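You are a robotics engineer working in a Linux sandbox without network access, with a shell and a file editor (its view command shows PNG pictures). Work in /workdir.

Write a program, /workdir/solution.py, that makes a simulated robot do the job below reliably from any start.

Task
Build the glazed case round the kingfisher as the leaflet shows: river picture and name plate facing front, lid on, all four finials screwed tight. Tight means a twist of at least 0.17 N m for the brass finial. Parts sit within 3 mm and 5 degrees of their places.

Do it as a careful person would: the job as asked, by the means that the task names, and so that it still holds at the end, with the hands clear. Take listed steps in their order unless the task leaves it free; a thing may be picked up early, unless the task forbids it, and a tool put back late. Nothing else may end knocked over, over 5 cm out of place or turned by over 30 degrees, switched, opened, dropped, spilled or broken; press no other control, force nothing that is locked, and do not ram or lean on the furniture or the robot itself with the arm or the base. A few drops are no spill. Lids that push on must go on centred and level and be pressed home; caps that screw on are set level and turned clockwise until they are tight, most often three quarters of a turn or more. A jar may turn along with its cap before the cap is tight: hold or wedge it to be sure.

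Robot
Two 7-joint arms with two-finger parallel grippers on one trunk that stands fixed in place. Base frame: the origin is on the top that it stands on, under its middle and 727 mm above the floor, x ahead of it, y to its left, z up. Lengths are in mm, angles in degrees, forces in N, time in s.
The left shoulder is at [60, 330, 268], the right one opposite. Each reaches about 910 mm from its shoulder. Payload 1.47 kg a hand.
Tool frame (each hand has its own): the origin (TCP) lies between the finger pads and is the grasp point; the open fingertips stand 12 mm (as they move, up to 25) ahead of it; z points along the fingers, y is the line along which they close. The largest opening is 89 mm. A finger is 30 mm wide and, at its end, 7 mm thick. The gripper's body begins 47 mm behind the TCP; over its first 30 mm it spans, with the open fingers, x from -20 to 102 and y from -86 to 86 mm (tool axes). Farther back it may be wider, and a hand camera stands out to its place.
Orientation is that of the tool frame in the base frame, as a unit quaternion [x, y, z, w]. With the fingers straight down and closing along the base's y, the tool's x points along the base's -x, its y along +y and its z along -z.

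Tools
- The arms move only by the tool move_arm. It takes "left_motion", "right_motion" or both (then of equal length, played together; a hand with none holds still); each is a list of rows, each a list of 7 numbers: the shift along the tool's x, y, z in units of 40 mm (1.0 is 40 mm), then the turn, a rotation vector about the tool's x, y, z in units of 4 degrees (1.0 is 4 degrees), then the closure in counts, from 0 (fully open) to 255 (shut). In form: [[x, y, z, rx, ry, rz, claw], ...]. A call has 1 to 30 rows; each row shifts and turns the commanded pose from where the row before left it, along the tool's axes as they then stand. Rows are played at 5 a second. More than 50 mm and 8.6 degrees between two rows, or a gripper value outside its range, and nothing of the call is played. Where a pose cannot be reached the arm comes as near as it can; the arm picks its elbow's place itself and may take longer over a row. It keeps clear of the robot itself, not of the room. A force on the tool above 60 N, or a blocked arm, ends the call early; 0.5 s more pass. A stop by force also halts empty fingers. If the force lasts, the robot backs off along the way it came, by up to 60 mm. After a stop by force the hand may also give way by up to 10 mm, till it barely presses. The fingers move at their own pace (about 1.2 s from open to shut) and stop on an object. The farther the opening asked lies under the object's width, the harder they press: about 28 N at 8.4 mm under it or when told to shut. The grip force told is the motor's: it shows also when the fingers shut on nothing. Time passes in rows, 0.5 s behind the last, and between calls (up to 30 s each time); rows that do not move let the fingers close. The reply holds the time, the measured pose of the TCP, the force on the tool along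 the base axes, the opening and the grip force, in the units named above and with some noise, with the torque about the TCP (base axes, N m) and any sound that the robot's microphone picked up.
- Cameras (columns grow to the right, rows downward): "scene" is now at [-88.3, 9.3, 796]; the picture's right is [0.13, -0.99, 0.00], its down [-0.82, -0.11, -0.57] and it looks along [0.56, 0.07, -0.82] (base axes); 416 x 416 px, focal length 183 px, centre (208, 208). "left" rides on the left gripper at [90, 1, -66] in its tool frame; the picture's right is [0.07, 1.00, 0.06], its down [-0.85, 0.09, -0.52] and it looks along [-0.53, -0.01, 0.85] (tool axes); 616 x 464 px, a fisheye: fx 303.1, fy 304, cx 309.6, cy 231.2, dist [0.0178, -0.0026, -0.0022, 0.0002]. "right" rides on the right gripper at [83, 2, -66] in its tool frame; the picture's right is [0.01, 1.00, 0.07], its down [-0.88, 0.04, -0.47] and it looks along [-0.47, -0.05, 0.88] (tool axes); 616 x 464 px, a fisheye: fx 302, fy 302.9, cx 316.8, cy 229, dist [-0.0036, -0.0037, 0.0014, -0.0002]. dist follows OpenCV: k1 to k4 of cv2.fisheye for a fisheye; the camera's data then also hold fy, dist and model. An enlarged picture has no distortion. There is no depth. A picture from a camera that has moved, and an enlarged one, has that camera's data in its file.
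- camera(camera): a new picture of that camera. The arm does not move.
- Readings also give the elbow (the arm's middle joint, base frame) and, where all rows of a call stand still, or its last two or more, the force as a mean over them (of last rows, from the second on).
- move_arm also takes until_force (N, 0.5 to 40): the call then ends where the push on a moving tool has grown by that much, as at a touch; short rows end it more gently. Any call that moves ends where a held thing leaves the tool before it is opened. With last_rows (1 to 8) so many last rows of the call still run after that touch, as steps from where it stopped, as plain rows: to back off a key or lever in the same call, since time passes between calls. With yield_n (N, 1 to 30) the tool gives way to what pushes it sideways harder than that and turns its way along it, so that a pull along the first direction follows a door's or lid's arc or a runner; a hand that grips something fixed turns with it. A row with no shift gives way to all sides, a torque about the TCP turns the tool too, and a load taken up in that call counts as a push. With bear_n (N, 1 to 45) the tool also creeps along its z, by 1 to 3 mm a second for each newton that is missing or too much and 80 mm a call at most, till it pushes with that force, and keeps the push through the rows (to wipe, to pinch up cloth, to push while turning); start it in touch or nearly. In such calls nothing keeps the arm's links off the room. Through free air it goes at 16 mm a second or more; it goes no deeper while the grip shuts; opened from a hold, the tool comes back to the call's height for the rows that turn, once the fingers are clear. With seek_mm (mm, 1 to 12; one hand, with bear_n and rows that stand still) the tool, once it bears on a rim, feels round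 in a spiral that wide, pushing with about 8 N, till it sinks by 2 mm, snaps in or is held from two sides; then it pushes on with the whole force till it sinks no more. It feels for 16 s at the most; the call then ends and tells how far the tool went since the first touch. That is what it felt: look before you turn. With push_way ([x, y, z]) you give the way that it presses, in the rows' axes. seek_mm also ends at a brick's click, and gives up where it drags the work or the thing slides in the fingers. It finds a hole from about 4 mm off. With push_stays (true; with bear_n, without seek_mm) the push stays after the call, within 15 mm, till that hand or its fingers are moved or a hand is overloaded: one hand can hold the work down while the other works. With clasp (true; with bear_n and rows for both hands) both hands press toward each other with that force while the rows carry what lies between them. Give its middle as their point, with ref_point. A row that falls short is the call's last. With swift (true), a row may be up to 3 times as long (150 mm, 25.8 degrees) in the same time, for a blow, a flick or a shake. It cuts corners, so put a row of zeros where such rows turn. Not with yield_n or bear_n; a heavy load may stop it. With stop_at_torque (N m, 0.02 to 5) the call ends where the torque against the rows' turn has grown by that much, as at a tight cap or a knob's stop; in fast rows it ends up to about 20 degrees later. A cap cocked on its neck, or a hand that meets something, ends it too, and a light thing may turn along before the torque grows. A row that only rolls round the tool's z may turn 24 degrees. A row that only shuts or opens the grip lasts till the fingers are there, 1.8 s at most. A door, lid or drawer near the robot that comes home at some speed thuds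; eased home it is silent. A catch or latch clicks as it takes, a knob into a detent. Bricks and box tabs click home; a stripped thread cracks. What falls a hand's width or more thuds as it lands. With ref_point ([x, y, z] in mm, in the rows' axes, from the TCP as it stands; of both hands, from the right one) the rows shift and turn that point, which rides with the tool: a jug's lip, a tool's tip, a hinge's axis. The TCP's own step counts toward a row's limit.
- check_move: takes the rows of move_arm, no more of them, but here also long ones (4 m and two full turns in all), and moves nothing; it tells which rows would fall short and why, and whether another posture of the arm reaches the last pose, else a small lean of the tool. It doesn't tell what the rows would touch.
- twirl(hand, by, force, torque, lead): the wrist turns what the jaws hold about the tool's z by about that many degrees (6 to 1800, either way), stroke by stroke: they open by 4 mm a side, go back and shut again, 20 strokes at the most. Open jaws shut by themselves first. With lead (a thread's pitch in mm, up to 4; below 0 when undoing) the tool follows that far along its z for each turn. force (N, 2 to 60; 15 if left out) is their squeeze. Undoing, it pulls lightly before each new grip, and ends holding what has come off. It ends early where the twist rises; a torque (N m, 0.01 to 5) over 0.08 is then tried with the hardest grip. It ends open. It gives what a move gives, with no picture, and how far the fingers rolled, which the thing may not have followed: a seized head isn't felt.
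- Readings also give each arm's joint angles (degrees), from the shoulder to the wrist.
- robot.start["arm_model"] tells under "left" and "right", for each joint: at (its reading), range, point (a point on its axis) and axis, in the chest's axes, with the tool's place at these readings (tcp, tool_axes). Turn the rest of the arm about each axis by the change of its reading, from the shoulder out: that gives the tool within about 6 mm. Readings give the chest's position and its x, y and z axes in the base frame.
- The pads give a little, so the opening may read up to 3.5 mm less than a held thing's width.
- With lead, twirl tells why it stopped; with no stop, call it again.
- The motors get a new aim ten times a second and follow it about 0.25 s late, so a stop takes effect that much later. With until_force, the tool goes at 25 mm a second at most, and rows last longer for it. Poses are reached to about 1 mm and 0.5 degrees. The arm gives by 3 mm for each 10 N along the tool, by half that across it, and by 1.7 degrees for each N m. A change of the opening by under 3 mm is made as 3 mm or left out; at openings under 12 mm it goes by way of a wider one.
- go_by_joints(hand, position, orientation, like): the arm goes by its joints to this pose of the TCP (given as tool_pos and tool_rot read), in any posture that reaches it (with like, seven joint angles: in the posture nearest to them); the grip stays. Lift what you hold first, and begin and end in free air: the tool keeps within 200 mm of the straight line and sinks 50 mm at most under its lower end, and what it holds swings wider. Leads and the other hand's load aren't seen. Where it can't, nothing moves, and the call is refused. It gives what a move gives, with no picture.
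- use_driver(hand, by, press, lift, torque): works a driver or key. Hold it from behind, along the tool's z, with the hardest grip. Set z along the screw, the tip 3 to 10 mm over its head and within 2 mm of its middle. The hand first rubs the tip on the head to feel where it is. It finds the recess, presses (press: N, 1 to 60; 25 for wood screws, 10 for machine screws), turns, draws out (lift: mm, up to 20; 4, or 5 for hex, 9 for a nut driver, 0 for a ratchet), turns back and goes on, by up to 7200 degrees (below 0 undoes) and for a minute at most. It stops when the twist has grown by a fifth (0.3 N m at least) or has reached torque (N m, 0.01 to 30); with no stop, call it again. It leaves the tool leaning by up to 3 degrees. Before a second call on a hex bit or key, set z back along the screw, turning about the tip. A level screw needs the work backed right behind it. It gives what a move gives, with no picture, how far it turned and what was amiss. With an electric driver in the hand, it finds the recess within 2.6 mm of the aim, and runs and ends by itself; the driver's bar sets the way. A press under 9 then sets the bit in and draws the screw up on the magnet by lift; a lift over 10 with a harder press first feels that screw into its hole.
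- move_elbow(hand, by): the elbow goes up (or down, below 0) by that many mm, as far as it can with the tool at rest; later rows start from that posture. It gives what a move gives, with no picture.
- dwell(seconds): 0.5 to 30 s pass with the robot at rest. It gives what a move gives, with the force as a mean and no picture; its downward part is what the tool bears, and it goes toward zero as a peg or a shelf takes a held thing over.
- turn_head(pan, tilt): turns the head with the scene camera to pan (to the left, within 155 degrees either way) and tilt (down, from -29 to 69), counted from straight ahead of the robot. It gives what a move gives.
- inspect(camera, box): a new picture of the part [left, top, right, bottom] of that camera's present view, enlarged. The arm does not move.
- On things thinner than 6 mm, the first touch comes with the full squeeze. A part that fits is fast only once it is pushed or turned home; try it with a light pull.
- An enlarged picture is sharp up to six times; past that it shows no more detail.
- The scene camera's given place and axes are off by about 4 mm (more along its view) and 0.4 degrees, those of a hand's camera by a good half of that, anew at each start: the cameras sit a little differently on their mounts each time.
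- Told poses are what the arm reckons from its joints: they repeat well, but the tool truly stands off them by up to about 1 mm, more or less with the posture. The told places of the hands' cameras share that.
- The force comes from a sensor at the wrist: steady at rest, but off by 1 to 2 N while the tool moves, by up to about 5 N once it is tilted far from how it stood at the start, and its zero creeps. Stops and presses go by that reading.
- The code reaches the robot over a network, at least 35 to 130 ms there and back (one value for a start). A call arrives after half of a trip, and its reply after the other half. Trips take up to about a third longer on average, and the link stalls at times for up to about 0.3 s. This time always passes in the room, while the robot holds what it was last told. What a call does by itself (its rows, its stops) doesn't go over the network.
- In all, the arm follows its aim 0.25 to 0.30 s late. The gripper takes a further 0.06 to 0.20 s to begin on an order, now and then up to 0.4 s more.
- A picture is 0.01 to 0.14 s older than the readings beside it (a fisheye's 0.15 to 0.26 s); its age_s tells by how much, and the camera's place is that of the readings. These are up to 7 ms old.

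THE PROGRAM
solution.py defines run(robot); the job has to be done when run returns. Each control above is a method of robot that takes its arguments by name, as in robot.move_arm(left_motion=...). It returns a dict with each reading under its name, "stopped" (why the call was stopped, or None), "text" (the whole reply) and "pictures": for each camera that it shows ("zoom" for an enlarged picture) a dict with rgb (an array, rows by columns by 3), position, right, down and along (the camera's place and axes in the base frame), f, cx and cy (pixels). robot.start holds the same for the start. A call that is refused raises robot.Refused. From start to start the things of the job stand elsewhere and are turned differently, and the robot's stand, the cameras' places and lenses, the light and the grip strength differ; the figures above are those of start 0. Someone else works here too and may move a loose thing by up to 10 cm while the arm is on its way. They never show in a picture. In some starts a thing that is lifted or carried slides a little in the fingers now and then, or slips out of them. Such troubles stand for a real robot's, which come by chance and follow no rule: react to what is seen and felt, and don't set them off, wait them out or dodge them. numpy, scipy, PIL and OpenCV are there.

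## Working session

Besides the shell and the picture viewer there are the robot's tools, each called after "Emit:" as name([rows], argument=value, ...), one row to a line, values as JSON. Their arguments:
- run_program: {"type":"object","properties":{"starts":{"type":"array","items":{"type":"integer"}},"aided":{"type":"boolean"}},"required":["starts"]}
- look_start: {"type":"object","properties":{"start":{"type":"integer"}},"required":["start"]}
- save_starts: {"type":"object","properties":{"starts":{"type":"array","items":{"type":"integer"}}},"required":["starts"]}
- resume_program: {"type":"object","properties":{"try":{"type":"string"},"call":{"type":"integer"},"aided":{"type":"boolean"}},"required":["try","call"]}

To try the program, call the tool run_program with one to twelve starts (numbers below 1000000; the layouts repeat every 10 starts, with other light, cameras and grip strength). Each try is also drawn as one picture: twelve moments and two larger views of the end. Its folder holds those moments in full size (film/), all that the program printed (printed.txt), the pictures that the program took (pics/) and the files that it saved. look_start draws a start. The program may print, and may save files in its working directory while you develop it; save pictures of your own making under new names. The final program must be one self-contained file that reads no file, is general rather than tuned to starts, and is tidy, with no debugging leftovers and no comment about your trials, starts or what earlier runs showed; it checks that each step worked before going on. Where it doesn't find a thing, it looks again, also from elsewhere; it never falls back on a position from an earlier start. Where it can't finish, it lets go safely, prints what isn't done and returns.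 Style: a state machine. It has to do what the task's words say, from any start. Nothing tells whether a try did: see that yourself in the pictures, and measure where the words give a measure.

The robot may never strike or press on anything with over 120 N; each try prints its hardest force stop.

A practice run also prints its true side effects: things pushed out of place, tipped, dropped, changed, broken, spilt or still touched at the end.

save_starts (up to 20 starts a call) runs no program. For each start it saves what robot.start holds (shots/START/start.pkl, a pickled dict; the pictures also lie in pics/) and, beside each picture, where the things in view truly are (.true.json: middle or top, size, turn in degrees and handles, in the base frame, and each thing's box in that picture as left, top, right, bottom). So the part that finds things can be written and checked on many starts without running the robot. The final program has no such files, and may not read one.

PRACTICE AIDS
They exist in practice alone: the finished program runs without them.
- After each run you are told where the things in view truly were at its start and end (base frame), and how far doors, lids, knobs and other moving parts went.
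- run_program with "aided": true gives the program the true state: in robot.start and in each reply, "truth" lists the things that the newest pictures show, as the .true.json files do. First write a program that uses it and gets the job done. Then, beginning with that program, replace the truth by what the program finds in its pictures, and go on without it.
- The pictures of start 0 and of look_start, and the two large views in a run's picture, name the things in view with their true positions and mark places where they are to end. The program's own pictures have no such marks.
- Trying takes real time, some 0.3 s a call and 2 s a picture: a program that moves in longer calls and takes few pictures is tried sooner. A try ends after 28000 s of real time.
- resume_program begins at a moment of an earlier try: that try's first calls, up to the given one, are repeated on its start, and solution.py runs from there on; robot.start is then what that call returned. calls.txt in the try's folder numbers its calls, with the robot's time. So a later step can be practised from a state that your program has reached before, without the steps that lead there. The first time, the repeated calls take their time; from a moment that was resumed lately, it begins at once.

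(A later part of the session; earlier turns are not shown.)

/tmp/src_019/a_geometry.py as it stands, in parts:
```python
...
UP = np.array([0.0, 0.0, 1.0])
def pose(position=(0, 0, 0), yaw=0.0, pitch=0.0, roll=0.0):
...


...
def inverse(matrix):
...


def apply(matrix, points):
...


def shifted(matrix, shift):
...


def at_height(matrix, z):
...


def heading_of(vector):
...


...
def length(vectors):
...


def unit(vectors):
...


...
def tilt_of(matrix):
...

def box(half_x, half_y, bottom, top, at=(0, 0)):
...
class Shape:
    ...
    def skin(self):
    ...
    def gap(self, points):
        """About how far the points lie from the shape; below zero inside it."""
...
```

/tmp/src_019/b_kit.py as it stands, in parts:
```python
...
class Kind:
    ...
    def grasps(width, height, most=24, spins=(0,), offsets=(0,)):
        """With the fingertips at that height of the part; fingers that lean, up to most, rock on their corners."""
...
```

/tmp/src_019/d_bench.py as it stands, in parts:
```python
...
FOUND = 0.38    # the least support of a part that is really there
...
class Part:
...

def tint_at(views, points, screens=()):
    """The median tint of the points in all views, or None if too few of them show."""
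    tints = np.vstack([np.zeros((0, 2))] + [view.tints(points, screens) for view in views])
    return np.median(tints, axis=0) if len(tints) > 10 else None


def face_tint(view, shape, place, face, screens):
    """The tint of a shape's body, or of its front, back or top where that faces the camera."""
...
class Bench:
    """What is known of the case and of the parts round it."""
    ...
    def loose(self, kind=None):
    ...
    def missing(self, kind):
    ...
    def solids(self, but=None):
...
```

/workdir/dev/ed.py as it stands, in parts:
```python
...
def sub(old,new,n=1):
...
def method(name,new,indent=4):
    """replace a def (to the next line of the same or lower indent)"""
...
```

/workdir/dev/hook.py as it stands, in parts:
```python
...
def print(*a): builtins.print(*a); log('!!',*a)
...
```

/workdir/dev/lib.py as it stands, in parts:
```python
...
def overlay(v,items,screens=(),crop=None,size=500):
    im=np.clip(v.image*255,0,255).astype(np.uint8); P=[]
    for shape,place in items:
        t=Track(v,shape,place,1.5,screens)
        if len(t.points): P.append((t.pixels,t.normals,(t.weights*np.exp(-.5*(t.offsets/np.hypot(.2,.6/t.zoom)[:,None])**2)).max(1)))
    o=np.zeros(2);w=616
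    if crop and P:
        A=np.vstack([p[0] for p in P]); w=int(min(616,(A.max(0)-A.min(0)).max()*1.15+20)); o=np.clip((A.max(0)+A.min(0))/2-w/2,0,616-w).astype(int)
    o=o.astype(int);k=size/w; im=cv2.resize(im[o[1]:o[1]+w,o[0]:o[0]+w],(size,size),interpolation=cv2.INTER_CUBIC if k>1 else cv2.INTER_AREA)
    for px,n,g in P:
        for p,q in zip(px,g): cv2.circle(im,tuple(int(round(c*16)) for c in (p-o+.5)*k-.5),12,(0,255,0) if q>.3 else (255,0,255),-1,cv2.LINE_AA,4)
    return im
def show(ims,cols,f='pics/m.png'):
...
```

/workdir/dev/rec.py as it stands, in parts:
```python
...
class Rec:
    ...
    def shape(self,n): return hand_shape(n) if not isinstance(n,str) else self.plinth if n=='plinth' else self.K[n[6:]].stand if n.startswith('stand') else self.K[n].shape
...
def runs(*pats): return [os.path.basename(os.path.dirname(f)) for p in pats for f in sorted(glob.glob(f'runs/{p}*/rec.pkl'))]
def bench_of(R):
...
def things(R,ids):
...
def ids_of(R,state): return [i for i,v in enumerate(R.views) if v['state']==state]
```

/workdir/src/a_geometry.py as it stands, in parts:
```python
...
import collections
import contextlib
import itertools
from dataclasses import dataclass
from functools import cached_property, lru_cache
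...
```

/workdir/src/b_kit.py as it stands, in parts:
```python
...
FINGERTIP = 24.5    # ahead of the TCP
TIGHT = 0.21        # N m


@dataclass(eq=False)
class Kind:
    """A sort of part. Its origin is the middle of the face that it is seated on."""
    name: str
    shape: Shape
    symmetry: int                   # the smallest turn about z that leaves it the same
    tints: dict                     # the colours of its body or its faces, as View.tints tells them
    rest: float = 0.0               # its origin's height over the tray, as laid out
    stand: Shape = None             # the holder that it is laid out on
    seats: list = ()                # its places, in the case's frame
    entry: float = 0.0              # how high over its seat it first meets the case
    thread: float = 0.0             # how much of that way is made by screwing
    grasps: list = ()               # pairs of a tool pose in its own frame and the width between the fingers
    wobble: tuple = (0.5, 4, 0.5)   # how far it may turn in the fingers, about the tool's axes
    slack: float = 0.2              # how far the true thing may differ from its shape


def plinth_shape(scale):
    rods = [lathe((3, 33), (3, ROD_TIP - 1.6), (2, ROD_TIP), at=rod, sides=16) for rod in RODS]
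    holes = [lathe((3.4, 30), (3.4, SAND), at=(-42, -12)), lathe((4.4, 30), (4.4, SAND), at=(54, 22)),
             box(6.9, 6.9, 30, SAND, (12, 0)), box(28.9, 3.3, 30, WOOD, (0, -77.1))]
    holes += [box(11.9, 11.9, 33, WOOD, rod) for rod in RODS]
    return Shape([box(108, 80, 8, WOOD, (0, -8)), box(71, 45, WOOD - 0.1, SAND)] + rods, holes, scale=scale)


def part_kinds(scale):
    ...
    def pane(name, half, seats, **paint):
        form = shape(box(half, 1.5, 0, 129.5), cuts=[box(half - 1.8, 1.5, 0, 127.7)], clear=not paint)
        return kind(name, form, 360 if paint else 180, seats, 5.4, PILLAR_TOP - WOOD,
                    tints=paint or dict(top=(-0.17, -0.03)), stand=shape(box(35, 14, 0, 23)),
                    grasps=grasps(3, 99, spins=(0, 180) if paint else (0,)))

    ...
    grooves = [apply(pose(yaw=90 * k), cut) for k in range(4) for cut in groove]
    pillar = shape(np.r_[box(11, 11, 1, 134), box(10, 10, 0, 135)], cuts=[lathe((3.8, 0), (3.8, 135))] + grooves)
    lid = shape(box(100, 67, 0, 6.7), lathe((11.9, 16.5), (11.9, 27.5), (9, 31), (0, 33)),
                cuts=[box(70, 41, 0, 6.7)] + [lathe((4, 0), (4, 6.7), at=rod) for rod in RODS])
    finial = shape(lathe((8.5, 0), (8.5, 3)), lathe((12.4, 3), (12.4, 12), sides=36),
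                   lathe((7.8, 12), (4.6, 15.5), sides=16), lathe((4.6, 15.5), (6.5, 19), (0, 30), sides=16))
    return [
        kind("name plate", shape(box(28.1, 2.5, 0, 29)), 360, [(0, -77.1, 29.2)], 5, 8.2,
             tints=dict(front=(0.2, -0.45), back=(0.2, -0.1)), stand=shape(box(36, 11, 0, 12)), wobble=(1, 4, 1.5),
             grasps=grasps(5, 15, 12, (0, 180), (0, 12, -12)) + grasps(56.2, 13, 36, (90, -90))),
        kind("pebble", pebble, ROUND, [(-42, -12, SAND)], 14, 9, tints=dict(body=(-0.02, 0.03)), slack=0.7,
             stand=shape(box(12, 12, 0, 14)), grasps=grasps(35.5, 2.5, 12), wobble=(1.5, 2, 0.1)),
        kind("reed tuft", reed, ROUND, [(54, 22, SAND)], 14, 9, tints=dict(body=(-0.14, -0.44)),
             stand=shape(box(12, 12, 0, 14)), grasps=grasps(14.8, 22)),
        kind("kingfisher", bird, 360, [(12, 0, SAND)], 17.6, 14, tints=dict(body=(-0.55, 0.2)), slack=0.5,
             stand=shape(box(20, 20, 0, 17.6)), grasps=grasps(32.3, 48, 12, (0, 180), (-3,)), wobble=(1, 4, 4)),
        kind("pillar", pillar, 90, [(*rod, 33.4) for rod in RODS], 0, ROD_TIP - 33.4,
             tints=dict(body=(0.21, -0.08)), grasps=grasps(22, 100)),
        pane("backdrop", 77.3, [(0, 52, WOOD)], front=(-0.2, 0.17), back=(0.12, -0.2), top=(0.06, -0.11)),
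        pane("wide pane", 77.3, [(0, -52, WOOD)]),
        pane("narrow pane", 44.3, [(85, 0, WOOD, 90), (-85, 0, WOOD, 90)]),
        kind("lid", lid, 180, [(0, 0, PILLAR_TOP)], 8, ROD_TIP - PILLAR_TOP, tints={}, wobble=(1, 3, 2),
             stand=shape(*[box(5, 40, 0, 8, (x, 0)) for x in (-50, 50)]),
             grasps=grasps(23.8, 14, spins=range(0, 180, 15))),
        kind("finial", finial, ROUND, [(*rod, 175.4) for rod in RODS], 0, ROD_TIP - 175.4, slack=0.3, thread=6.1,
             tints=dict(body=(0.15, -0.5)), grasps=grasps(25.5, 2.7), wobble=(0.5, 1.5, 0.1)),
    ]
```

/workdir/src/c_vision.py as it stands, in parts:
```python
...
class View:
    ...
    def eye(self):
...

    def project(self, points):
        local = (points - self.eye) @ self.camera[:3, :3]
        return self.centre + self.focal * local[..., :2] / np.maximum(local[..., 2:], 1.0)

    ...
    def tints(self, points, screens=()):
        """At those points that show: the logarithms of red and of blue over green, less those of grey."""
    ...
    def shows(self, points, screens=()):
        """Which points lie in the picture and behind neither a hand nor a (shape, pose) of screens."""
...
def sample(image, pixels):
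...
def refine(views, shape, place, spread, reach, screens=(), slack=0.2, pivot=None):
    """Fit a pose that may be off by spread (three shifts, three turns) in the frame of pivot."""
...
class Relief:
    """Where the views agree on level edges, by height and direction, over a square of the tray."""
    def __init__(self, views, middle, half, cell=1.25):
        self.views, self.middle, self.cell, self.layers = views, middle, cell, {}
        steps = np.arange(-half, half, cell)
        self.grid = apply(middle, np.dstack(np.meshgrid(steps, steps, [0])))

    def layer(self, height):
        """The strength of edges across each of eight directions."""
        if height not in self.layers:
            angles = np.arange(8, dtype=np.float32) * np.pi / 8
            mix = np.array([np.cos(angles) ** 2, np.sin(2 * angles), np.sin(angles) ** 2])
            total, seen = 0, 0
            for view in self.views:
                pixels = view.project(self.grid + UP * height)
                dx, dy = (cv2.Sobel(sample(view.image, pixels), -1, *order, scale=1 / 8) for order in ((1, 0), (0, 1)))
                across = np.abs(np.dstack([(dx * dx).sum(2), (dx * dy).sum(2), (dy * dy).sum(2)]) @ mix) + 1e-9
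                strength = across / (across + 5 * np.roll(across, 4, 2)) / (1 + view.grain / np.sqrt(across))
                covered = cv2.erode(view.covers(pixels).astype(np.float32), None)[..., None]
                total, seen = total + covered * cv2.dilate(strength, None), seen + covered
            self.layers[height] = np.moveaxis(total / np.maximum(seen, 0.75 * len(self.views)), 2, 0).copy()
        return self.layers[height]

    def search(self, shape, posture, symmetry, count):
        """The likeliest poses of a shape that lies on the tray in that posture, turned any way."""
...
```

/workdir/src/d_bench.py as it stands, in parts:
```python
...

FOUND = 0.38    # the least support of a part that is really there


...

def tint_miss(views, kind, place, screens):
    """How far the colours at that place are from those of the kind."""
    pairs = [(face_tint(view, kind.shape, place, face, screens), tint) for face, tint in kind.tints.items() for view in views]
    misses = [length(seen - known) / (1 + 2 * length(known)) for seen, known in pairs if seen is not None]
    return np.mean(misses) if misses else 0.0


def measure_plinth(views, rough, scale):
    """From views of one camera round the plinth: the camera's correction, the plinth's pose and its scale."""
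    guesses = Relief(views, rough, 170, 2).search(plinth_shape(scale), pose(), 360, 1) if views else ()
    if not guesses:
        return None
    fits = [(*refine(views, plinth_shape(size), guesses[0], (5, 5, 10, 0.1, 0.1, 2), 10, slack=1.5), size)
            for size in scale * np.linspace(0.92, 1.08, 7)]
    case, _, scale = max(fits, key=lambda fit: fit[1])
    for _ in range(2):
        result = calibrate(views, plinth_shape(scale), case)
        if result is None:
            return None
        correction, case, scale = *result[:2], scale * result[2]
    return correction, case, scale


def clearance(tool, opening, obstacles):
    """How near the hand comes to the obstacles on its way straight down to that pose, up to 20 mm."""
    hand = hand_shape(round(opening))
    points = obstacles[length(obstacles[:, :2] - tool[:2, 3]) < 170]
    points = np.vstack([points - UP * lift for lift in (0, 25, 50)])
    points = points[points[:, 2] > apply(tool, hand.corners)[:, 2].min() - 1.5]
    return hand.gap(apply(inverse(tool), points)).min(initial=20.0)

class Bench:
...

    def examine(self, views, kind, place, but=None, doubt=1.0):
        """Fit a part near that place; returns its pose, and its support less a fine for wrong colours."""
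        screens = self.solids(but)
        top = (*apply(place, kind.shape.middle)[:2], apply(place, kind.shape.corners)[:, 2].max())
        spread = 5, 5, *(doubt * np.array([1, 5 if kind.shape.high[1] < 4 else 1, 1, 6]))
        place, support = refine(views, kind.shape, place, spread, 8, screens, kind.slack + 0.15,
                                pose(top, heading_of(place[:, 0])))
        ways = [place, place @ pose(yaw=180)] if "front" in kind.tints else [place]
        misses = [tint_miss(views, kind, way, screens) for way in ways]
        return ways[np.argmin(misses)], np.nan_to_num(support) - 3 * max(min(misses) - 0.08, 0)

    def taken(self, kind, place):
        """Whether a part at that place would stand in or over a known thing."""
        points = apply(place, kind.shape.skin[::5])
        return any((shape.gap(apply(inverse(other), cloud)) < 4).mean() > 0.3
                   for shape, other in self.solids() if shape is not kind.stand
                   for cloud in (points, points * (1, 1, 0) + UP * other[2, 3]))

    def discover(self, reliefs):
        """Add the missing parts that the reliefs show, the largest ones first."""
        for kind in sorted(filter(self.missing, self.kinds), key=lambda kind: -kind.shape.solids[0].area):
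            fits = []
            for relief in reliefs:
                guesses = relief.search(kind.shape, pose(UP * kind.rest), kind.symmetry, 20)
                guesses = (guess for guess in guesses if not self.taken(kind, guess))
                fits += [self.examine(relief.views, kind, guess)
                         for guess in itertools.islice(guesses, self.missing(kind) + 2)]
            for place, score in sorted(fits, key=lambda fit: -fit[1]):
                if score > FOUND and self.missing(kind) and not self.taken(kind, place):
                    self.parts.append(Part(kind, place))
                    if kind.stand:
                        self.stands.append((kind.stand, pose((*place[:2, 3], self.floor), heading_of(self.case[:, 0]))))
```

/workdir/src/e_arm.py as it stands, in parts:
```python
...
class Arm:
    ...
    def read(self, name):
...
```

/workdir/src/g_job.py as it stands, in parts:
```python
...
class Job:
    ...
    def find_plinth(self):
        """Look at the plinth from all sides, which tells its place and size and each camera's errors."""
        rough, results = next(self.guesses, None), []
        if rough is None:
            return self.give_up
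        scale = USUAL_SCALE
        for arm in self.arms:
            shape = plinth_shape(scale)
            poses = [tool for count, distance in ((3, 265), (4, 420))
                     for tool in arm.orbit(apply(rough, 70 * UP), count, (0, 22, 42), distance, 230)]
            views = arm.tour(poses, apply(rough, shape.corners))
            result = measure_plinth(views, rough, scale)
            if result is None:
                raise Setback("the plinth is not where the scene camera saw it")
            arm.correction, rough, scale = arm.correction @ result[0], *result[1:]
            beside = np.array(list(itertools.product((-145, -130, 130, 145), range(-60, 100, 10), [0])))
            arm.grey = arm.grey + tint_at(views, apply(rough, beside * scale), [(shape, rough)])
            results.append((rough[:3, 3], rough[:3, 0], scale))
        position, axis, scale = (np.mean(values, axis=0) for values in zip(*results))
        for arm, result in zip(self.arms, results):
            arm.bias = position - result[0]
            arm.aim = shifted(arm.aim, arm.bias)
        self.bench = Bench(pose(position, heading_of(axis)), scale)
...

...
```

```bash
cd /workdir && cat > /tmp/e.py <<'E'
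exec(open('dev/ed.py').read())
sub('import contextlib\n','import contextlib\nimport copy\n')
sub('''    def project(self, points):
        local = (points - self.eye)''','''    def halved(self):
        view = copy.copy(self)
        view.image, view.size = cv2.pyrDown(self.image), self.size // 2
        view.focal, view.centre = self.focal / 2, self.centre / 2
        return view

    def project(self, points):
        local = (points - self.eye)''')
sub('''        self.views, self.middle, self.cell, self.layers = views, middle, cell, {}
''','''        self.views, self.middle, self.cell, self.layers = views, middle, cell, {}
        self.coarse = [view.halved() if view.focal * cell > 2.5 * length(view.eye - middle[:3, 3]) else view
                       for view in views]
''')
sub('''            for view in self.views:
                pixels = view.project(self.grid''','''            for view in self.coarse:
                pixels = view.project(self.grid''')
sub('''    slack: float = 0.2              # how far the true thing may differ from its shape
''','''    slack: float = 0.2              # how far the true thing may differ from its shape
    falls: list = ()                # the tilts, and turns about its own z, at which it lies after a fall
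    lettered: bool = False

    def postures(self, fallen):
        """Its poses over a point of the tray: as laid out, and also as it may lie after a fall."""
        yield pose(UP * self.rest)
        for tilt, spin in self.falls if fallen else ():
            lying = pose(roll=tilt) @ pose(yaw=spin) @ pose(-self.shape.middle)
            yield shifted(lying, -UP * apply(lying, self.shape.corners)[:, 2].min())
''')
sub('''tints=dict(front=(0.2, -0.45), back=(0.2, -0.1)), stand=shape(box(36, 11, 0, 12)), wobble=(1, 4, 1.5),
''','''tints={}, lettered=True, stand=shape(box(36, 11, 0, 12)), wobble=(1, 4, 1.5),
             falls=[(tilt, 0) for tilt in (0, 30, 60, 90)],
''')
sub('''grasps=grasps(35.5, 2.5, 12), wobble=(1.5, 2, 0.1)),''','''grasps=grasps(35.5, 2.5, 12), wobble=(1.5, 2, 0.1),
             falls=[(tilt, 0) for tilt in (36, 110, 138, 160, 180)]),''')
sub('''grasps=grasps(14.8, 22)),''','''grasps=grasps(14.8, 22), falls=[(90, 0)]),''')
sub('''(0, 180), (-3,)), wobble=(1, 4, 4)),''','''(0, 180), (-3,)), wobble=(1, 4, 1),
             falls=[(88, spin) for spin in (-30, 0, 30, 150, 180, 210, 270)]),''')
sub('''grasps=grasps(22, 100)),''','''grasps=grasps(22, 100), falls=[(90, 0)]),''')
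sub('''stand=shape(box(35, 14, 0, 23)),
''','''stand=shape(box(35, 14, 0, 23)), falls=[(90, 0)],
''')
sub('''grasps=grasps(25.5, 2.7), wobble=(0.5, 1.5, 0.1)),''','''grasps=grasps(25.5, 2.7), wobble=(0.5, 1.5, 0.1), falls=[(124, 0)]),''')
E
python /tmp/e.py; cat > dev/rank.py <<'E'
exec(open('dev/rec.py').read())
for name in runs('021'):
    R=Rec(name); B=bench_of(R); K={k.name:k for k in B.kinds}
    for tag in('first','after'):
      o=[]
      for r in (0,1):
        ids=ids_of(R,f'{tag}{r}'); V=[R.view(i) for i in ids]; L=Relief(V,B.trays[r],220); t0=time.time()
        for t in things(R,ids):
            if tag=='after' and t['tilt']<10 or np.abs(apply(inverse(B.trays[r]),t['centre'])).max()>220: continue
            k=K[t['kind']]; ranks=[]
            for P in k.postures(tag=='after'):
                G=L.search(k.shape,P,k.symmetry if tilt_of(P)<1 else 360,20)
                d=[length((apply(g,k.shape.middle)-t['centre'])[:2]) for g in G]
                ranks.append(next((i for i,x in enumerate(d) if x<(5 if tag=='first' else 12)),'-'))
            o.append('%s %s'%(k.name[:4],','.join(map(str,ranks))))
      print(name,tag,'; '.join(o))
E
python dev/rank.py
```

```text
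021_start46 first king 0; reed 3; pebb 0; lid 0; fini 1; fini 0; pill 0; pill 3; pill 1; pill 2; back 0; narr 7; narr 8; wide 1; name 0
021_start46 after narr -,-
021_start52 first king 0; reed 3; pebb 0; lid 0; fini 1; fini 0; pill 1; pill 0; pill 2; pill 3; back 0; narr 7; narr 8; wide 1; name 0
021_start52 after king -,14,0,0,14,6,1,2
021_start57 first king 0; reed 3; pebb 0; lid 0; fini 3; fini 0; pill 1; pill 2; pill 3; pill 0; back 1; narr 4; narr 7; wide 0; name 0
021_start57 after king 13,2,7,1,1,0,0,0; reed -,1
021_start58 first king 0; reed 6; pebb 0; lid 0; fini 0; fini 3; pill 3; pill 0; pill 1; pill 2; back 0; narr 7; narr 6; wide 1; name 0
021_start58 after king -,1,0,0,0,14,0,1; reed -,1; narr -,0; name 0,0,1,0,0
```

```bash
cd /workdir && cat > /tmp/e.py <<'E'
exec(open('dev/ed.py').read())
sub('''FOUND = 0.38    # the least support of a part that is really there
''','''FOUND = 0.4     # the least support of a part that is really there
SURE = 0.7      # the support from which on no better match is looked for
''')
method('tint_miss','''
def tint_miss(views, kind, place, screens):
    """How far the colours at that place are from those of the kind; strong ones may differ more."""
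    pairs = [(face_tint(view, kind.shape, place, face, screens), np.array(tint))
             for face, tint in kind.tints.items() for view in views]
    misses = [length(seen / (1 + 2 * length(seen)) - known / (1 + 2 * length(known)))
              for seen, known in pairs if seen is not None]
    return np.mean(misses) if misses else 0.0


def lettering(view, shape, place, screens):
    """How plainly letters show high up on the shape's front, up to 1; below 0 if it is seen to be bare."""
    points = apply(place, [[shape.high * (x, -1, z) for x in np.linspace(-0.7, 0.7, 60)] for z in (0.68, 0.72, 0.76)])
    facing, shown = -unit(apply(inverse(place), view.eye) - shape.middle)[1], view.shows(points[1], screens)
    if facing < 0.2 or shown.sum() < 20:
        return 0.0
    levels = sample(view.image, view.project(points[:, shown])).mean((0, 2))
    ripple = np.median(np.abs(levels[4:] - 2 * levels[2:-2] + levels[:-4])) / view.grain
    return facing * np.log2(np.clip(ripple / 1.6, 0.5, 2))


def right_way(views, kind, place, screens):
    """Of the poses in which a part has the same outline, that in which its letters or colours agree."""
    if kind.lettered:
        ways = [place @ pose(kind.shape.middle, yaw, pitch) @ pose(-kind.shape.middle)
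                for pitch in (0, 180) for yaw in (0, 180)]
        return max(ways, key=lambda way: sum(lettering(view, kind.shape, way, screens) for view in views))
    ways = [place, place @ pose(yaw=180)] if "front" in kind.tints else [place]
    return min(ways, key=lambda way: tint_miss(views, kind, way, screens))
''',0)
method('examine','''
    def examine(self, views, kind, place, but=None, doubt=1.0):
        """Fit a loose part near that place; returns its pose and its support."""
        pivot = pose(apply(place, kind.shape.middle), heading_of(place[:, 0]))
        spread = 4, 12, 12, 12
        if tilt_of(place) < UPRIGHT:
            pivot = at_height(pivot, apply(place, kind.shape.corners)[:, 2].max())
            spread = 1, 5 if kind.shape.high[1] < 4 else 1, 1, 6
        return refine(views, kind.shape, place, (5, 5, *np.multiply(doubt, spread)), 8, self.solids(but),
                      kind.slack + 0.15, pivot)

    def recognise(self, views, kind, guess):
        """The pose of a part near the guess, and its support less a fine for wrong colours."""
        place, support = self.examine(views, kind, guess)
        if not support > FOUND:
            return place, 0.0
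        place = right_way(views, kind, place, self.solids())
        return place, support - 3 * max(tint_miss(views, kind, place, self.solids()) - 0.08, 0)
''')
method('taken','''
    def taken(self, kind, place):
        """Whether a part at that place would be stuck in a known thing."""
        points = apply(place, kind.shape.skin[::5])
        return any((shape.gap(apply(inverse(other), points)) < 3).mean() > 0.6
                   for shape, other in self.solids() if shape is not kind.stand)
''')
method('discover','''
    def discover(self, reliefs, fallen):
        """Add the missing parts that the reliefs show, the largest ones first."""
        for kind in sorted(filter(self.missing, self.kinds), key=lambda kind: -kind.shape.solids[0].area):
            fits = []
            for relief, posture in itertools.product(reliefs, kind.postures(fallen)):
                guesses = relief.search(kind.shape, posture, 360 if tilt_of(posture) else kind.symmetry, 20)
                guesses = (guess for guess in guesses if not self.taken(kind, guess))
                fits += [self.recognise(relief.views, kind, guess)
                         for guess in itertools.islice(guesses, self.missing(kind) + 4)]
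            for place, score in sorted(fits, key=lambda fit: -fit[1]):
                if score > FOUND and self.missing(kind) and not self.taken(kind, place):
                    self.parts.append(Part(kind, place))
                    if kind.stand:
                        self.stands.append((kind.stand, pose((*place[:2, 3], self.floor), heading_of(self.case[:, 0]))))
''')
sub('''TIGHT = 0.21        # N m
''','''TIGHT = 0.21        # N m
UPRIGHT = 10        # the most that a part leans that has not fallen
''')
E
python /tmp/e.py; cat > dev/find_test.py <<'E'
exec(open('dev/rec.py').read())
res={}; ex=Bench.recognise
def rec(self,views,kind,place):
    P,q=ex(self,views,kind,place)
    d=min([length(apply(P,kind.shape.middle)-t['centre']) for t in TT if t['kind']==kind.name]+[999])
    cur.append((kind.name,d,q,tilt_of(P),apply(inverse(B.case),apply(P,kind.shape.middle)))); return P,q
Bench.recognise=rec
tag=sys.argv[1]
for name in runs(*sys.argv[2:]):
    R=Rec(name); B=bench_of(R); I=[ids_of(R,f'{tag}{r}') for r in(0,1)]; TT=things(R,I[0]+I[1]); cur=[]
    L=[Relief([R.view(i) for i in ids],T,220) for ids,T in zip(I,B.trays)]; t0=time.time()
    B.discover(L,tag=='after'); print(name,len(B.parts),'%.0fs'%(time.time()-t0))
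    for k in B.kinds:
        ch=[apply(inverse(B.case),apply(p.place,k.shape.middle)) for p in B.loose(k)]
        c=sorted([x for x in cur if x[0]==k.name],key=lambda x:-x[2]); near=[x for x in c if any(length(x[4]-y)<8 for y in ch)]; far=[x for x in c if not any(length(x[4]-y)<8 for y in ch)]
        print('  ',k.name,' '.join('%.2f(d%.0f t%.0f)'%(x[2],x[1],x[3]) for x in near[:4]),'| else',' '.join('%.2f%s'%(x[2],x[4].round().astype(int).tolist()) for x in far[:2] if x[2]>.2))
E
python dev/find_test.py first 021
```

```text
021_start46 17 16s
   name plate 0.81(d1 t0) | else 0.67[-198, 96, 18] 0.65[-240, 164, 19]
   pebble 0.73(d1 t0) | else 0.26[-251, -62, 19]
   reed tuft 0.84(d1 t1) 0.00(d9 t1) | else 
   kingfisher 0.75(d1 t0) 0.37(d3 t1) | else 
   pillar 0.85(d1 t0) 0.85(d1 t0) 0.84(d2 t0) 0.82(d1 t0) | else 
   backdrop 0.71(d2 t3) | else 0.44[-233, 155, 64] 0.26[-309, 85, 63]
   wide pane 0.84(d1 t3) | else 0.79[-309, 85, 64]
   narrow pane 0.80(d1 t3) 0.70(d1 t3) | else 
   lid 0.90(d1 t0) | else 0.47[222, 123, 23] 0.46[278, 123, 23]
   finial 0.85(d108 t0) 0.84(d2 t0) 0.83(d48 t0) 0.80(d2 t0) | else 
021_start52 17 16s
   name plate 0.83(d2 t3) | else 0.55[-196, 103, 16] 0.51[-173, 90, 18]
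   pebble 0.86(d2 t0) | else 0.42[-228, 13, 18]
   reed tuft 0.84(d2 t1) | else 
   kingfisher 0.76(d1 t0) 0.36(d2 t1) | else 
   pillar 0.88(d2 t0) 0.85(d2 t0) 0.83(d1 t0) 0.82(d2 t0) | else 
   backdrop 0.76(d1 t2) | else 0.52[-232, 159, 64]
   wide pane 0.83(d1 t3) | else 0.75[-309, 89, 64] 0.26[-285, 98, 64]
   narrow pane 0.83(d1 t3) 0.77(d1 t3) | else 
   lid 0.92(d2 t0) | else 0.49[225, 120, 23] 0.47[281, 119, 23]
   finial 0.88(d132 t0) 0.87(d4 t0) 0.86(d3 t0) 0.86(d57 t0) | else 
021_start57 17 16s
   name plate 0.84(d1 t1) | else 0.51[-189, 70, 17] 0.50[-335, -63, 19]
   pebble 0.87(d0 t0) | else 0.36[-173, -50, 19] 0.20[-189, -1, 19]
   reed tuft 0.87(d1 t1) | else 
   kingfisher 0.80(d1 t0) 0.43(d3 t2) | else 
   pillar 0.86(d1 t0) 0.85(d1 t0) 0.85(d0 t0) 0.78(d1 t0) | else 
   backdrop 0.72(d1 t3) | else 0.53[-233, 154, 64]
   wide pane 0.92(d1 t3) | else 0.80[-309, 84, 64] 0.40[-300, 85, 64]
   narrow pane 0.85(d0 t3) 0.75(d1 t3) | else 
   lid 0.95(d2 t0) | else 0.50[222, 122, 23] 0.49[278, 122, 23]
   finial 0.88(d54 t0) 0.88(d2 t0) 0.87(d2 t0) 0.86(d110 t0) | else 
021_start58 17 16s
   name plate 0.87(d1 t0) | else 1.00[-71, -79, 18] 0.80[73, 64, 18]
   pebble 0.89(d1 t0) | else 
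   reed tuft 0.88(d1 t0) | else 
   kingfisher 0.81(d1 t0) 0.32(d2 t1) | else 
   pillar 0.89(d1 t0) 0.89(d1 t0) 0.88(d1 t0) 0.87(d1 t0) | else 
   backdrop 0.79(d2 t2) | else 0.58[-227, 84, 63] 0.51[-232, 153, 64]
   wide pane 0.85(d1 t3) | else 0.73[-308, 83, 64] 0.43[-288, 83, 63]
   narrow pane 0.78(d2 t3) 0.75(d1 t3) | else 0.45[-305, 82, 64]
   lid 0.96(d1 t0) | else 0.51[221, 122, 23] 0.50[276, 123, 23]
   finial 0.87(d52 t0) 0.86(d2 t0) 0.86(d99 t0) 0.86(d3 t0) | else 
```

```bash
cd /workdir && cat > /tmp/e.py <<'E'
exec(open('dev/ed.py').read())
method('right_way','''
def right_way(views, kind, place, screens):
    """Of the poses with the same outline, that in which letters and colours agree best; and how well they do."""
    turns = [(0, 0), (180, 0), (0, 180), (180, 180)][:4 if kind.lettered else 2 if "front" in kind.tints else 1]
    ways = [place @ pose(kind.shape.middle, *turn) @ pose(-kind.shape.middle) for turn in turns]
    if kind.lettered:
        marks = [0.2 * sum(lettering(view, kind.shape, way, screens) for view in views) for way in ways]
    else:
        marks = [-3 * max(tint_miss(views, kind, way, screens) - 0.07, 0) for way in ways]
    return ways[np.argmax(marks)], max(marks)
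''',0)
method('recognise','''
    def recognise(self, views, kind, guess):
        """The pose of a part near the guess, and a score for its outline, letters and colours."""
        (place, support), screens = self.examine(views, kind, guess), self.solids()
        if not support > FOUND:
            return place, 0.0
        shown = np.mean([view.shows(apply(place, kind.shape.skin[::5]), screens) for view in views])
        place, mark = right_way(views, kind, place, screens)
        return place, support * min(0.4 + shown, 1) + mark
''')
E
python /tmp/e.py; python dev/find_test.py after 021 | grep -v -E "lid|finial|pillar"
```

```text
021_start46 15 49s
   name plate 1.01(d1 t1) 1.00(d1 t3) 0.64(d5 t23) | else 0.64[-334, -72, 10] 0.64[-328, -63, 14]
   pebble 0.77(d2 t0) | else 
   reed tuft  | else 
   kingfisher  | else 
   backdrop 0.72(d2 t3) | else 0.40[-233, 156, 64] 0.23[220, 129, -2]
   wide pane 0.82(d1 t5) | else 0.46[-308, 15, 64] 0.45[-349, 135, -4]
   narrow pane 0.67(d1 t3) 0.42(d67 t89) | else 0.41[250, 121, 2] 0.22[250, 139, 3]
021_start52 15 50s
   name plate 1.10(d1 t0) 1.09(d1 t0) | else 0.71[-335, -65, 9] 0.58[-330, -68, 3]
   pebble 0.88(d2 t0) 0.65(d5 t172) 0.64(d5 t175) | else 0.31[-236, -31, 10] 0.24[-236, -34, 13]
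   reed tuft  | else 
   kingfisher  | else 
   backdrop 0.78(d2 t2) | else 0.45[-232, 159, 64] 0.27[283, 119, 0]
   wide pane 0.80(d1 t3) | else 0.49[-303, 90, 64] 0.46[-361, -28, -3]
   narrow pane 0.80(d1 t0) 0.77(d1 t3) | else 
021_start57 16 51s
   name plate 0.99(d1 t3) 0.99(d1 t1) 0.70(d2 t35) 0.66(d7 t53) | else 0.72[-327, -64, 9] 0.65[-325, -62, 17]
   pebble  | else 0.30[-350, -80, 7] 0.28[219, -36, 20]
   reed tuft 0.67(d1 t88) | else 0.48[254, -71, 8]
   kingfisher 0.66(d1 t78) 0.56(d4 t81) 0.51(d8 t86) 0.00(d4 t94) | else 0.47[186, -28, 19] 0.45[186, -28, 18]
   backdrop 0.79(d1 t4) | else 0.48[-233, 154, 64] 0.28[280, 129, -1]
   wide pane 0.90(d1 t3) | else 0.77[-295, 85, 64] 0.42[-357, -25, 1]
   narrow pane 0.80(d0 t5) 0.75(d1 t3) | else 0.43[-359, 36, -4] 0.41[378, -32, 0]
021_start58 16 53s
   name plate 1.25(d1 t25) 0.90(d6 t179) 0.89(d6 t179) | else 0.70[-330, -71, 4] 0.67[-343, 1, 9]
   pebble 0.89(d1 t0) 0.66(d3 t173) 0.62(d2 t167) | else 
   reed tuft 0.66(d1 t89) | else 0.34[248, -44, 9]
   kingfisher  | else 
   backdrop 0.80(d2 t2) | else 0.58[-227, 84, 63] 0.52[-232, 154, 64]
   wide pane 0.84(d1 t3) | else 0.26[278, 129, 0] 0.25[-286, 84, 64]
   narrow pane 0.79(d1 t3) 0.75(d2 t90) | else 0.43[376, -40, -2]
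```

```bash
cd /workdir && cat > /tmp/a.py <<'E'
exec(open('dev/rec.py').read())
ims=[]; keep={}
for name in ('021_start52','021_start58'):
    R=Rec(name); B=bench_of(R); ids=ids_of(R,'after0'); V=[R.view(i) for i in ids]; k=B.kinds[3]; L=Relief(V,B.trays[0],220)
    t=[t for t in things(R,ids) if t['kind']=='kingfisher'][0]; print(t['centre'],t['tilt']); best=[]
    for P in k.postures(True):
        for g in L.search(k.shape,P,360,5):
            if length(apply(g,k.shape.middle)-t['centre'])<25:
                o=[];Q=g
                for it in range(3):
                    Q,q=B.examine(V,k,Q); o.append('%.2f d%.0f t%.0f'%(q,length(apply(Q,k.shape.middle)-t['centre']),tilt_of(Q)))
                print(apply(g,k.shape.middle)-t['centre'],o); best.append((q,Q))
    Q=max(best,key=lambda b:b[0])[1]; print(Q[2,:3],tint_miss(V,k,Q,[]))
    ims+=[overlay(v,[(k.shape,Q)],[],True,450) for v in V]
show(ims,4)
E
python /tmp/a.py
```

```text
[740.0, 97.0, 10.0] 96
[-1.17  3.14  6.84] ['0.80 d1 t97', '0.80 d1 t97', '0.80 d1 t97']
[-0.44  4.16  9.01] ['0.71 d1 t96', '0.80 d1 t97', '0.80 d1 t97']
[-22.4    1.57   6.84] ['0.36 d24 t84', '0.38 d24 t85', '0.40 d20 t84']
[-16.06  -4.58   6.84] ['0.36 d17 t93', '0.37 d18 t94', '0.38 d17 t93']
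[-0.99  7.65 16.39] ['0.38 d17 t83', '0.42 d16 t81', '0.41 d16 t81']
[-11.56  12.24  16.39] ['0.39 d23 t78', '0.36 d22 t80', '0.36 d22 t79']
[-0.1   0.99 -0.12] 0.3831098050531686
[665.0, 78.0, 11.0] 86
[ 0.25  6.54 14.33] ['0.46 d10 t82', '0.52 d7 t84', '0.53 d4 t87']
[-7.97 14.21 14.33] ['0.31 d22 t97', '0.32 d22 t98', '0.32 d22 t98']
[0.38 3.   4.89] ['0.69 d2 t87', '0.70 d1 t85', '0.70 d1 t85']
[-3.28  6.41  7.04] ['0.41 d8 t89', '0.42 d4 t86', '0.46 d2 t86']
[ 4.03 -0.41  7.04] ['0.44 d3 t85', '0.45 d3 t85', '0.45 d3 t84']
[ 2.87  7.51 14.33] ['0.32 d13 t93', '0.34 d9 t98', '0.35 d9 t98']
[-0.15  0.99  0.08] 0.416164189833756
```

View /workdir/pics/m.png

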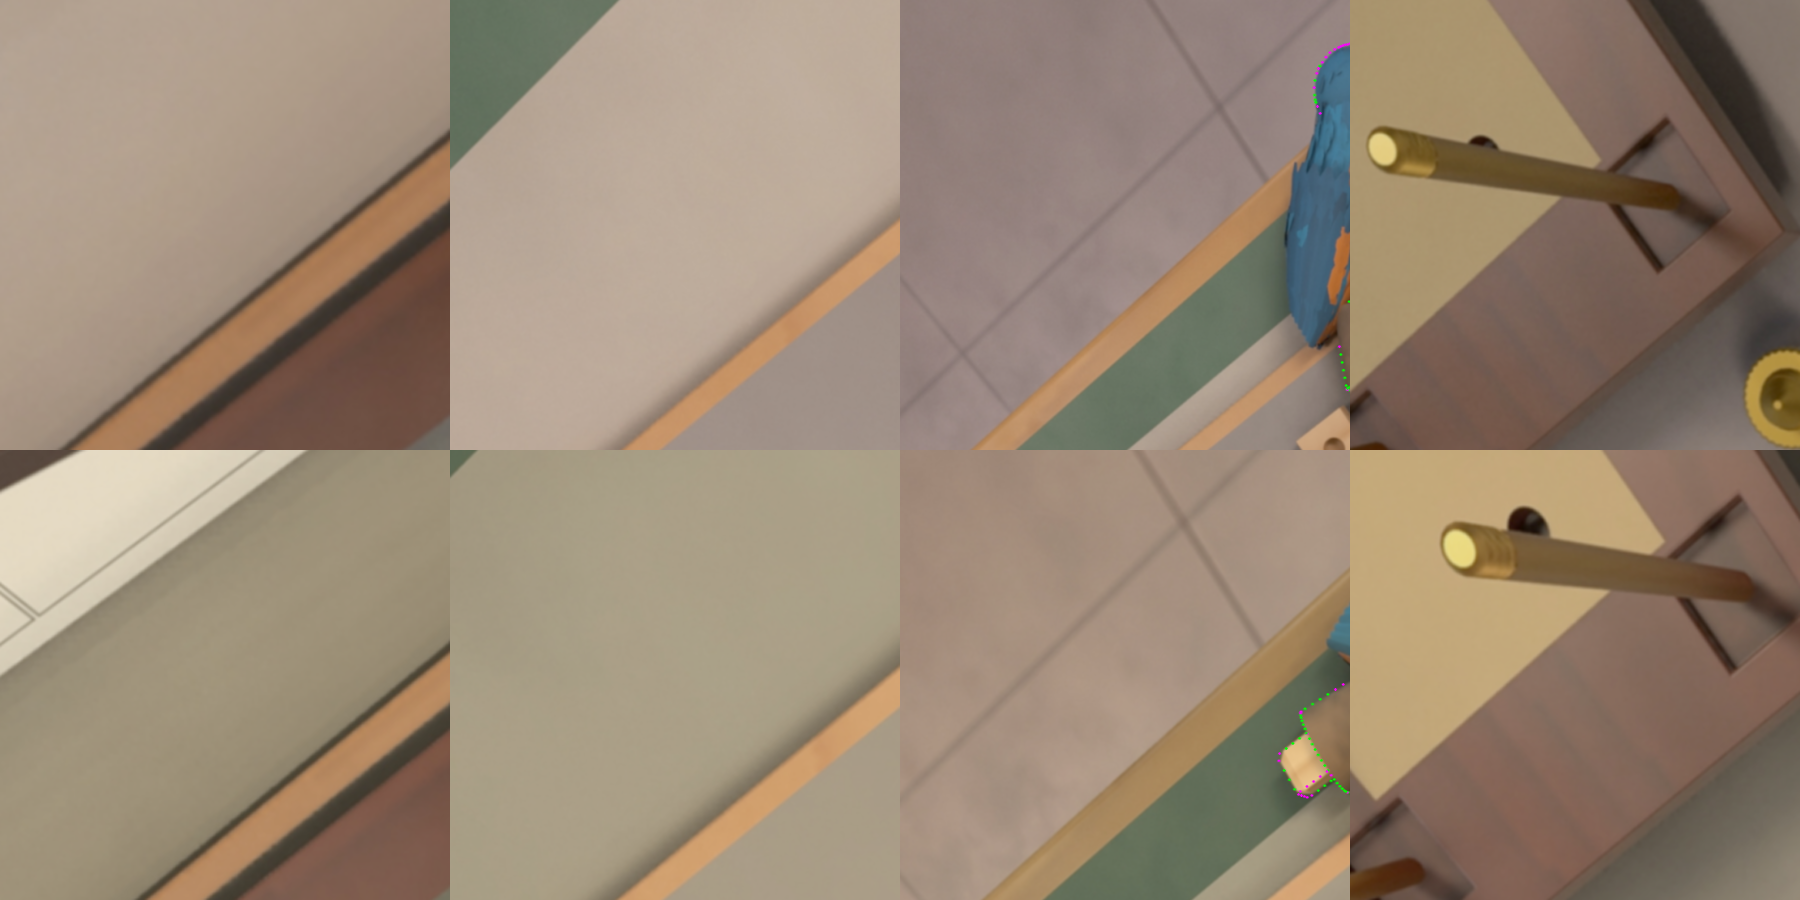

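```bash
cd /workdir && sed -i 's/o=np.zeros(2);w=616/o=np.zeros(2);w=N=len(im)/; s/min(616,/min(N,/; s/0,616-w)/0,N-w)/' dev/lib.py && cat > /tmp/e.py <<'E'
exec(open('dev/ed.py').read())
s=open('src/d_bench.py').read()
a=s.index('def tint_at('); b=s.index('def lettering(')
s=s[:a]+'''def face_points(shape, face, eye):
    """Points of a shape's body, or of its front, back or top if that faces the eye."""
    if face == "body":
        return 0.7 * shape.skin + 0.3 * shape.middle
    _, side, top = normal = {"front": (0, -1, 0), "back": (0, 1, 0), "top": (0, 0, 1)}[face]
    heights = [1] if top else np.linspace(0.6, 0.85, 4)
    points = np.array(list(itertools.product(np.linspace(-0.8, 0.8, 25), [side], heights))) * shape.high
    return points if unit(eye - shape.middle) @ normal > 0.15 else points[:0]


def tint_miss(views, kind, place, screens):
    """How far the colours at that place are from those of the kind; strong ones may differ more."""
    misses = []
    for view, (face, known) in itertools.product(views, kind.tints.items()):
        points = apply(place, face_points(kind.shape, face, apply(inverse(place), view.eye)))
        tints = np.vstack([known, view.tints(points, screens)])
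        tints /= 1 + 2 * length(tints)[:, None]
        if len(tints) > 10:
            misses.append(np.quantile(length(tints[1:] - tints[0]), 0.3))
    return np.mean(misses) if misses else 0.0


'''+s[b:]
open('src/d_bench.py','w').write(s)
sub('''            arm.grey = arm.grey + tint_at(views, apply(rough, beside * scale), [(shape, rough)])
''','''            felt = [view.tints(apply(rough, beside * scale), [(shape, rough)]) for view in views]
            arm.grey = arm.grey + np.median(np.vstack(felt), axis=0)
''')
E
python /tmp/e.py; sed -i "s/return P,q$/return P,q/; s/^    cur.append((kind.name,d,q/    q and res.setdefault((kind.name,d<3),[]).append(tint_miss(views,kind,P,self.solids()))\n    cur.append((kind.name,d,q/" dev/find_test.py; echo "for k in sorted(res): print(k,np.round(np.sort(res[k])[::-1 if k[1] else 1][:8],3).tolist())" >> dev/find_test.py;  python dev/find_test.py after 021 | grep -v -E "lid|name plate|wide|^   (finial|pillar)"
```

```text
021_start46 15 51s
   pebble 0.77(d2 t0) | else 0.33[257, 9, 9] 0.32[254, 7, 13]
   reed tuft  | else 
   kingfisher  | else 
   backdrop 0.72(d2 t3) | else 0.42[-233, 156, 64] 0.23[220, 129, -2]
   narrow pane 0.67(d1 t3) 0.42(d67 t89) | else 0.41[250, 121, 2] 0.22[250, 139, 3]
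021_start52 15 51s
   pebble 0.88(d2 t0) 0.65(d5 t172) 0.64(d5 t175) | else 0.35[-236, -34, 13] 0.31[-236, -31, 10]
   reed tuft  | else 
   kingfisher  | else 0.37[202, -114, 9] 0.29[202, -114, 7]
   backdrop 0.78(d2 t2) | else 0.47[-232, 159, 64] 0.29[-300, 90, 64]
   narrow pane 0.80(d1 t0) 0.77(d1 t3) | else 
021_start57 16 53s
   pebble 0.43(d874 t160) 0.36(d873 t162) 0.31(d879 t0) 0.12(d873 t45) | else 0.41[330, 4, 12] 0.35[-350, -80, 7]
   reed tuft 0.67(d1 t88) | else 0.59[254, -71, 8]
   kingfisher 0.66(d1 t78) 0.56(d4 t81) 0.51(d8 t86) 0.00(d4 t94) | else 0.47[186, -28, 19] 0.45[186, -28, 18]
   backdrop 0.79(d1 t4) | else 0.49[-233, 154, 64] 0.43[-295, 85, 63]
   narrow pane 0.80(d0 t5) 0.75(d1 t3) | else 0.43[-359, 36, -4] 0.41[378, -32, 0]
021_start58 17 54s
   pebble 0.89(d1 t0) 0.66(d3 t173) 0.62(d2 t167) | else 0.35[228, 25, 12] 0.34[272, 3, 11]
   reed tuft 0.66(d1 t89) | else 0.50[248, -44, 9]
   kingfisher 0.46(d10 t82) 0.00(d13 t93) | else 0.42[187, -105, 8] 0.40[129, -84, 20]
   backdrop 0.80(d2 t2) | else 0.58[-227, 84, 63] 0.53[-232, 154, 64]
   narrow pane 0.79(d1 t3) 0.75(d2 t90) | else 0.43[376, -40, -2]
('backdrop', np.False_) [0.0, 0.0, 0.0, 0.0, 0.0, 0.0, 0.0, 0.0]
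('backdrop', np.True_) [0.056, 0.046, 0.035, 0.026]
('finial', np.False_) [0.021, 0.021, 0.021, 0.022, 0.022, 0.023, 0.029, 0.029]
('finial', np.True_) [0.037, 0.032, 0.029, 0.028, 0.022, 0.022]
('kingfisher', np.False_) [0.02, 0.021, 0.024, 0.025, 0.025, 0.025, 0.026, 0.026]
('kingfisher', np.True_) [0.213, 0.212, 0.16, 0.026]
('narrow pane', np.False_) [0.0, 0.0, 0.0, 0.0, 0.0, 0.0, 0.133, 0.135]
('narrow pane', np.True_) [0.043, 0.035, 0.027, 0.024, 0.023, 0.023, 0.011]
('pebble', np.False_) [0.057, 0.058, 0.062, 0.063, 0.083, 0.083, 0.101, 0.104]
('pebble', np.True_) [0.056, 0.044, 0.043, 0.042, 0.027]
('pillar', np.True_) [0.084, 0.072, 0.072, 0.07, 0.068, 0.062, 0.061, 0.052]
('reed tuft', False) [0.04, 0.054, 0.17, 0.206, 0.217, 0.221, 0.228, 0.228]
('reed tuft', np.True_) [0.034, 0.024]
```

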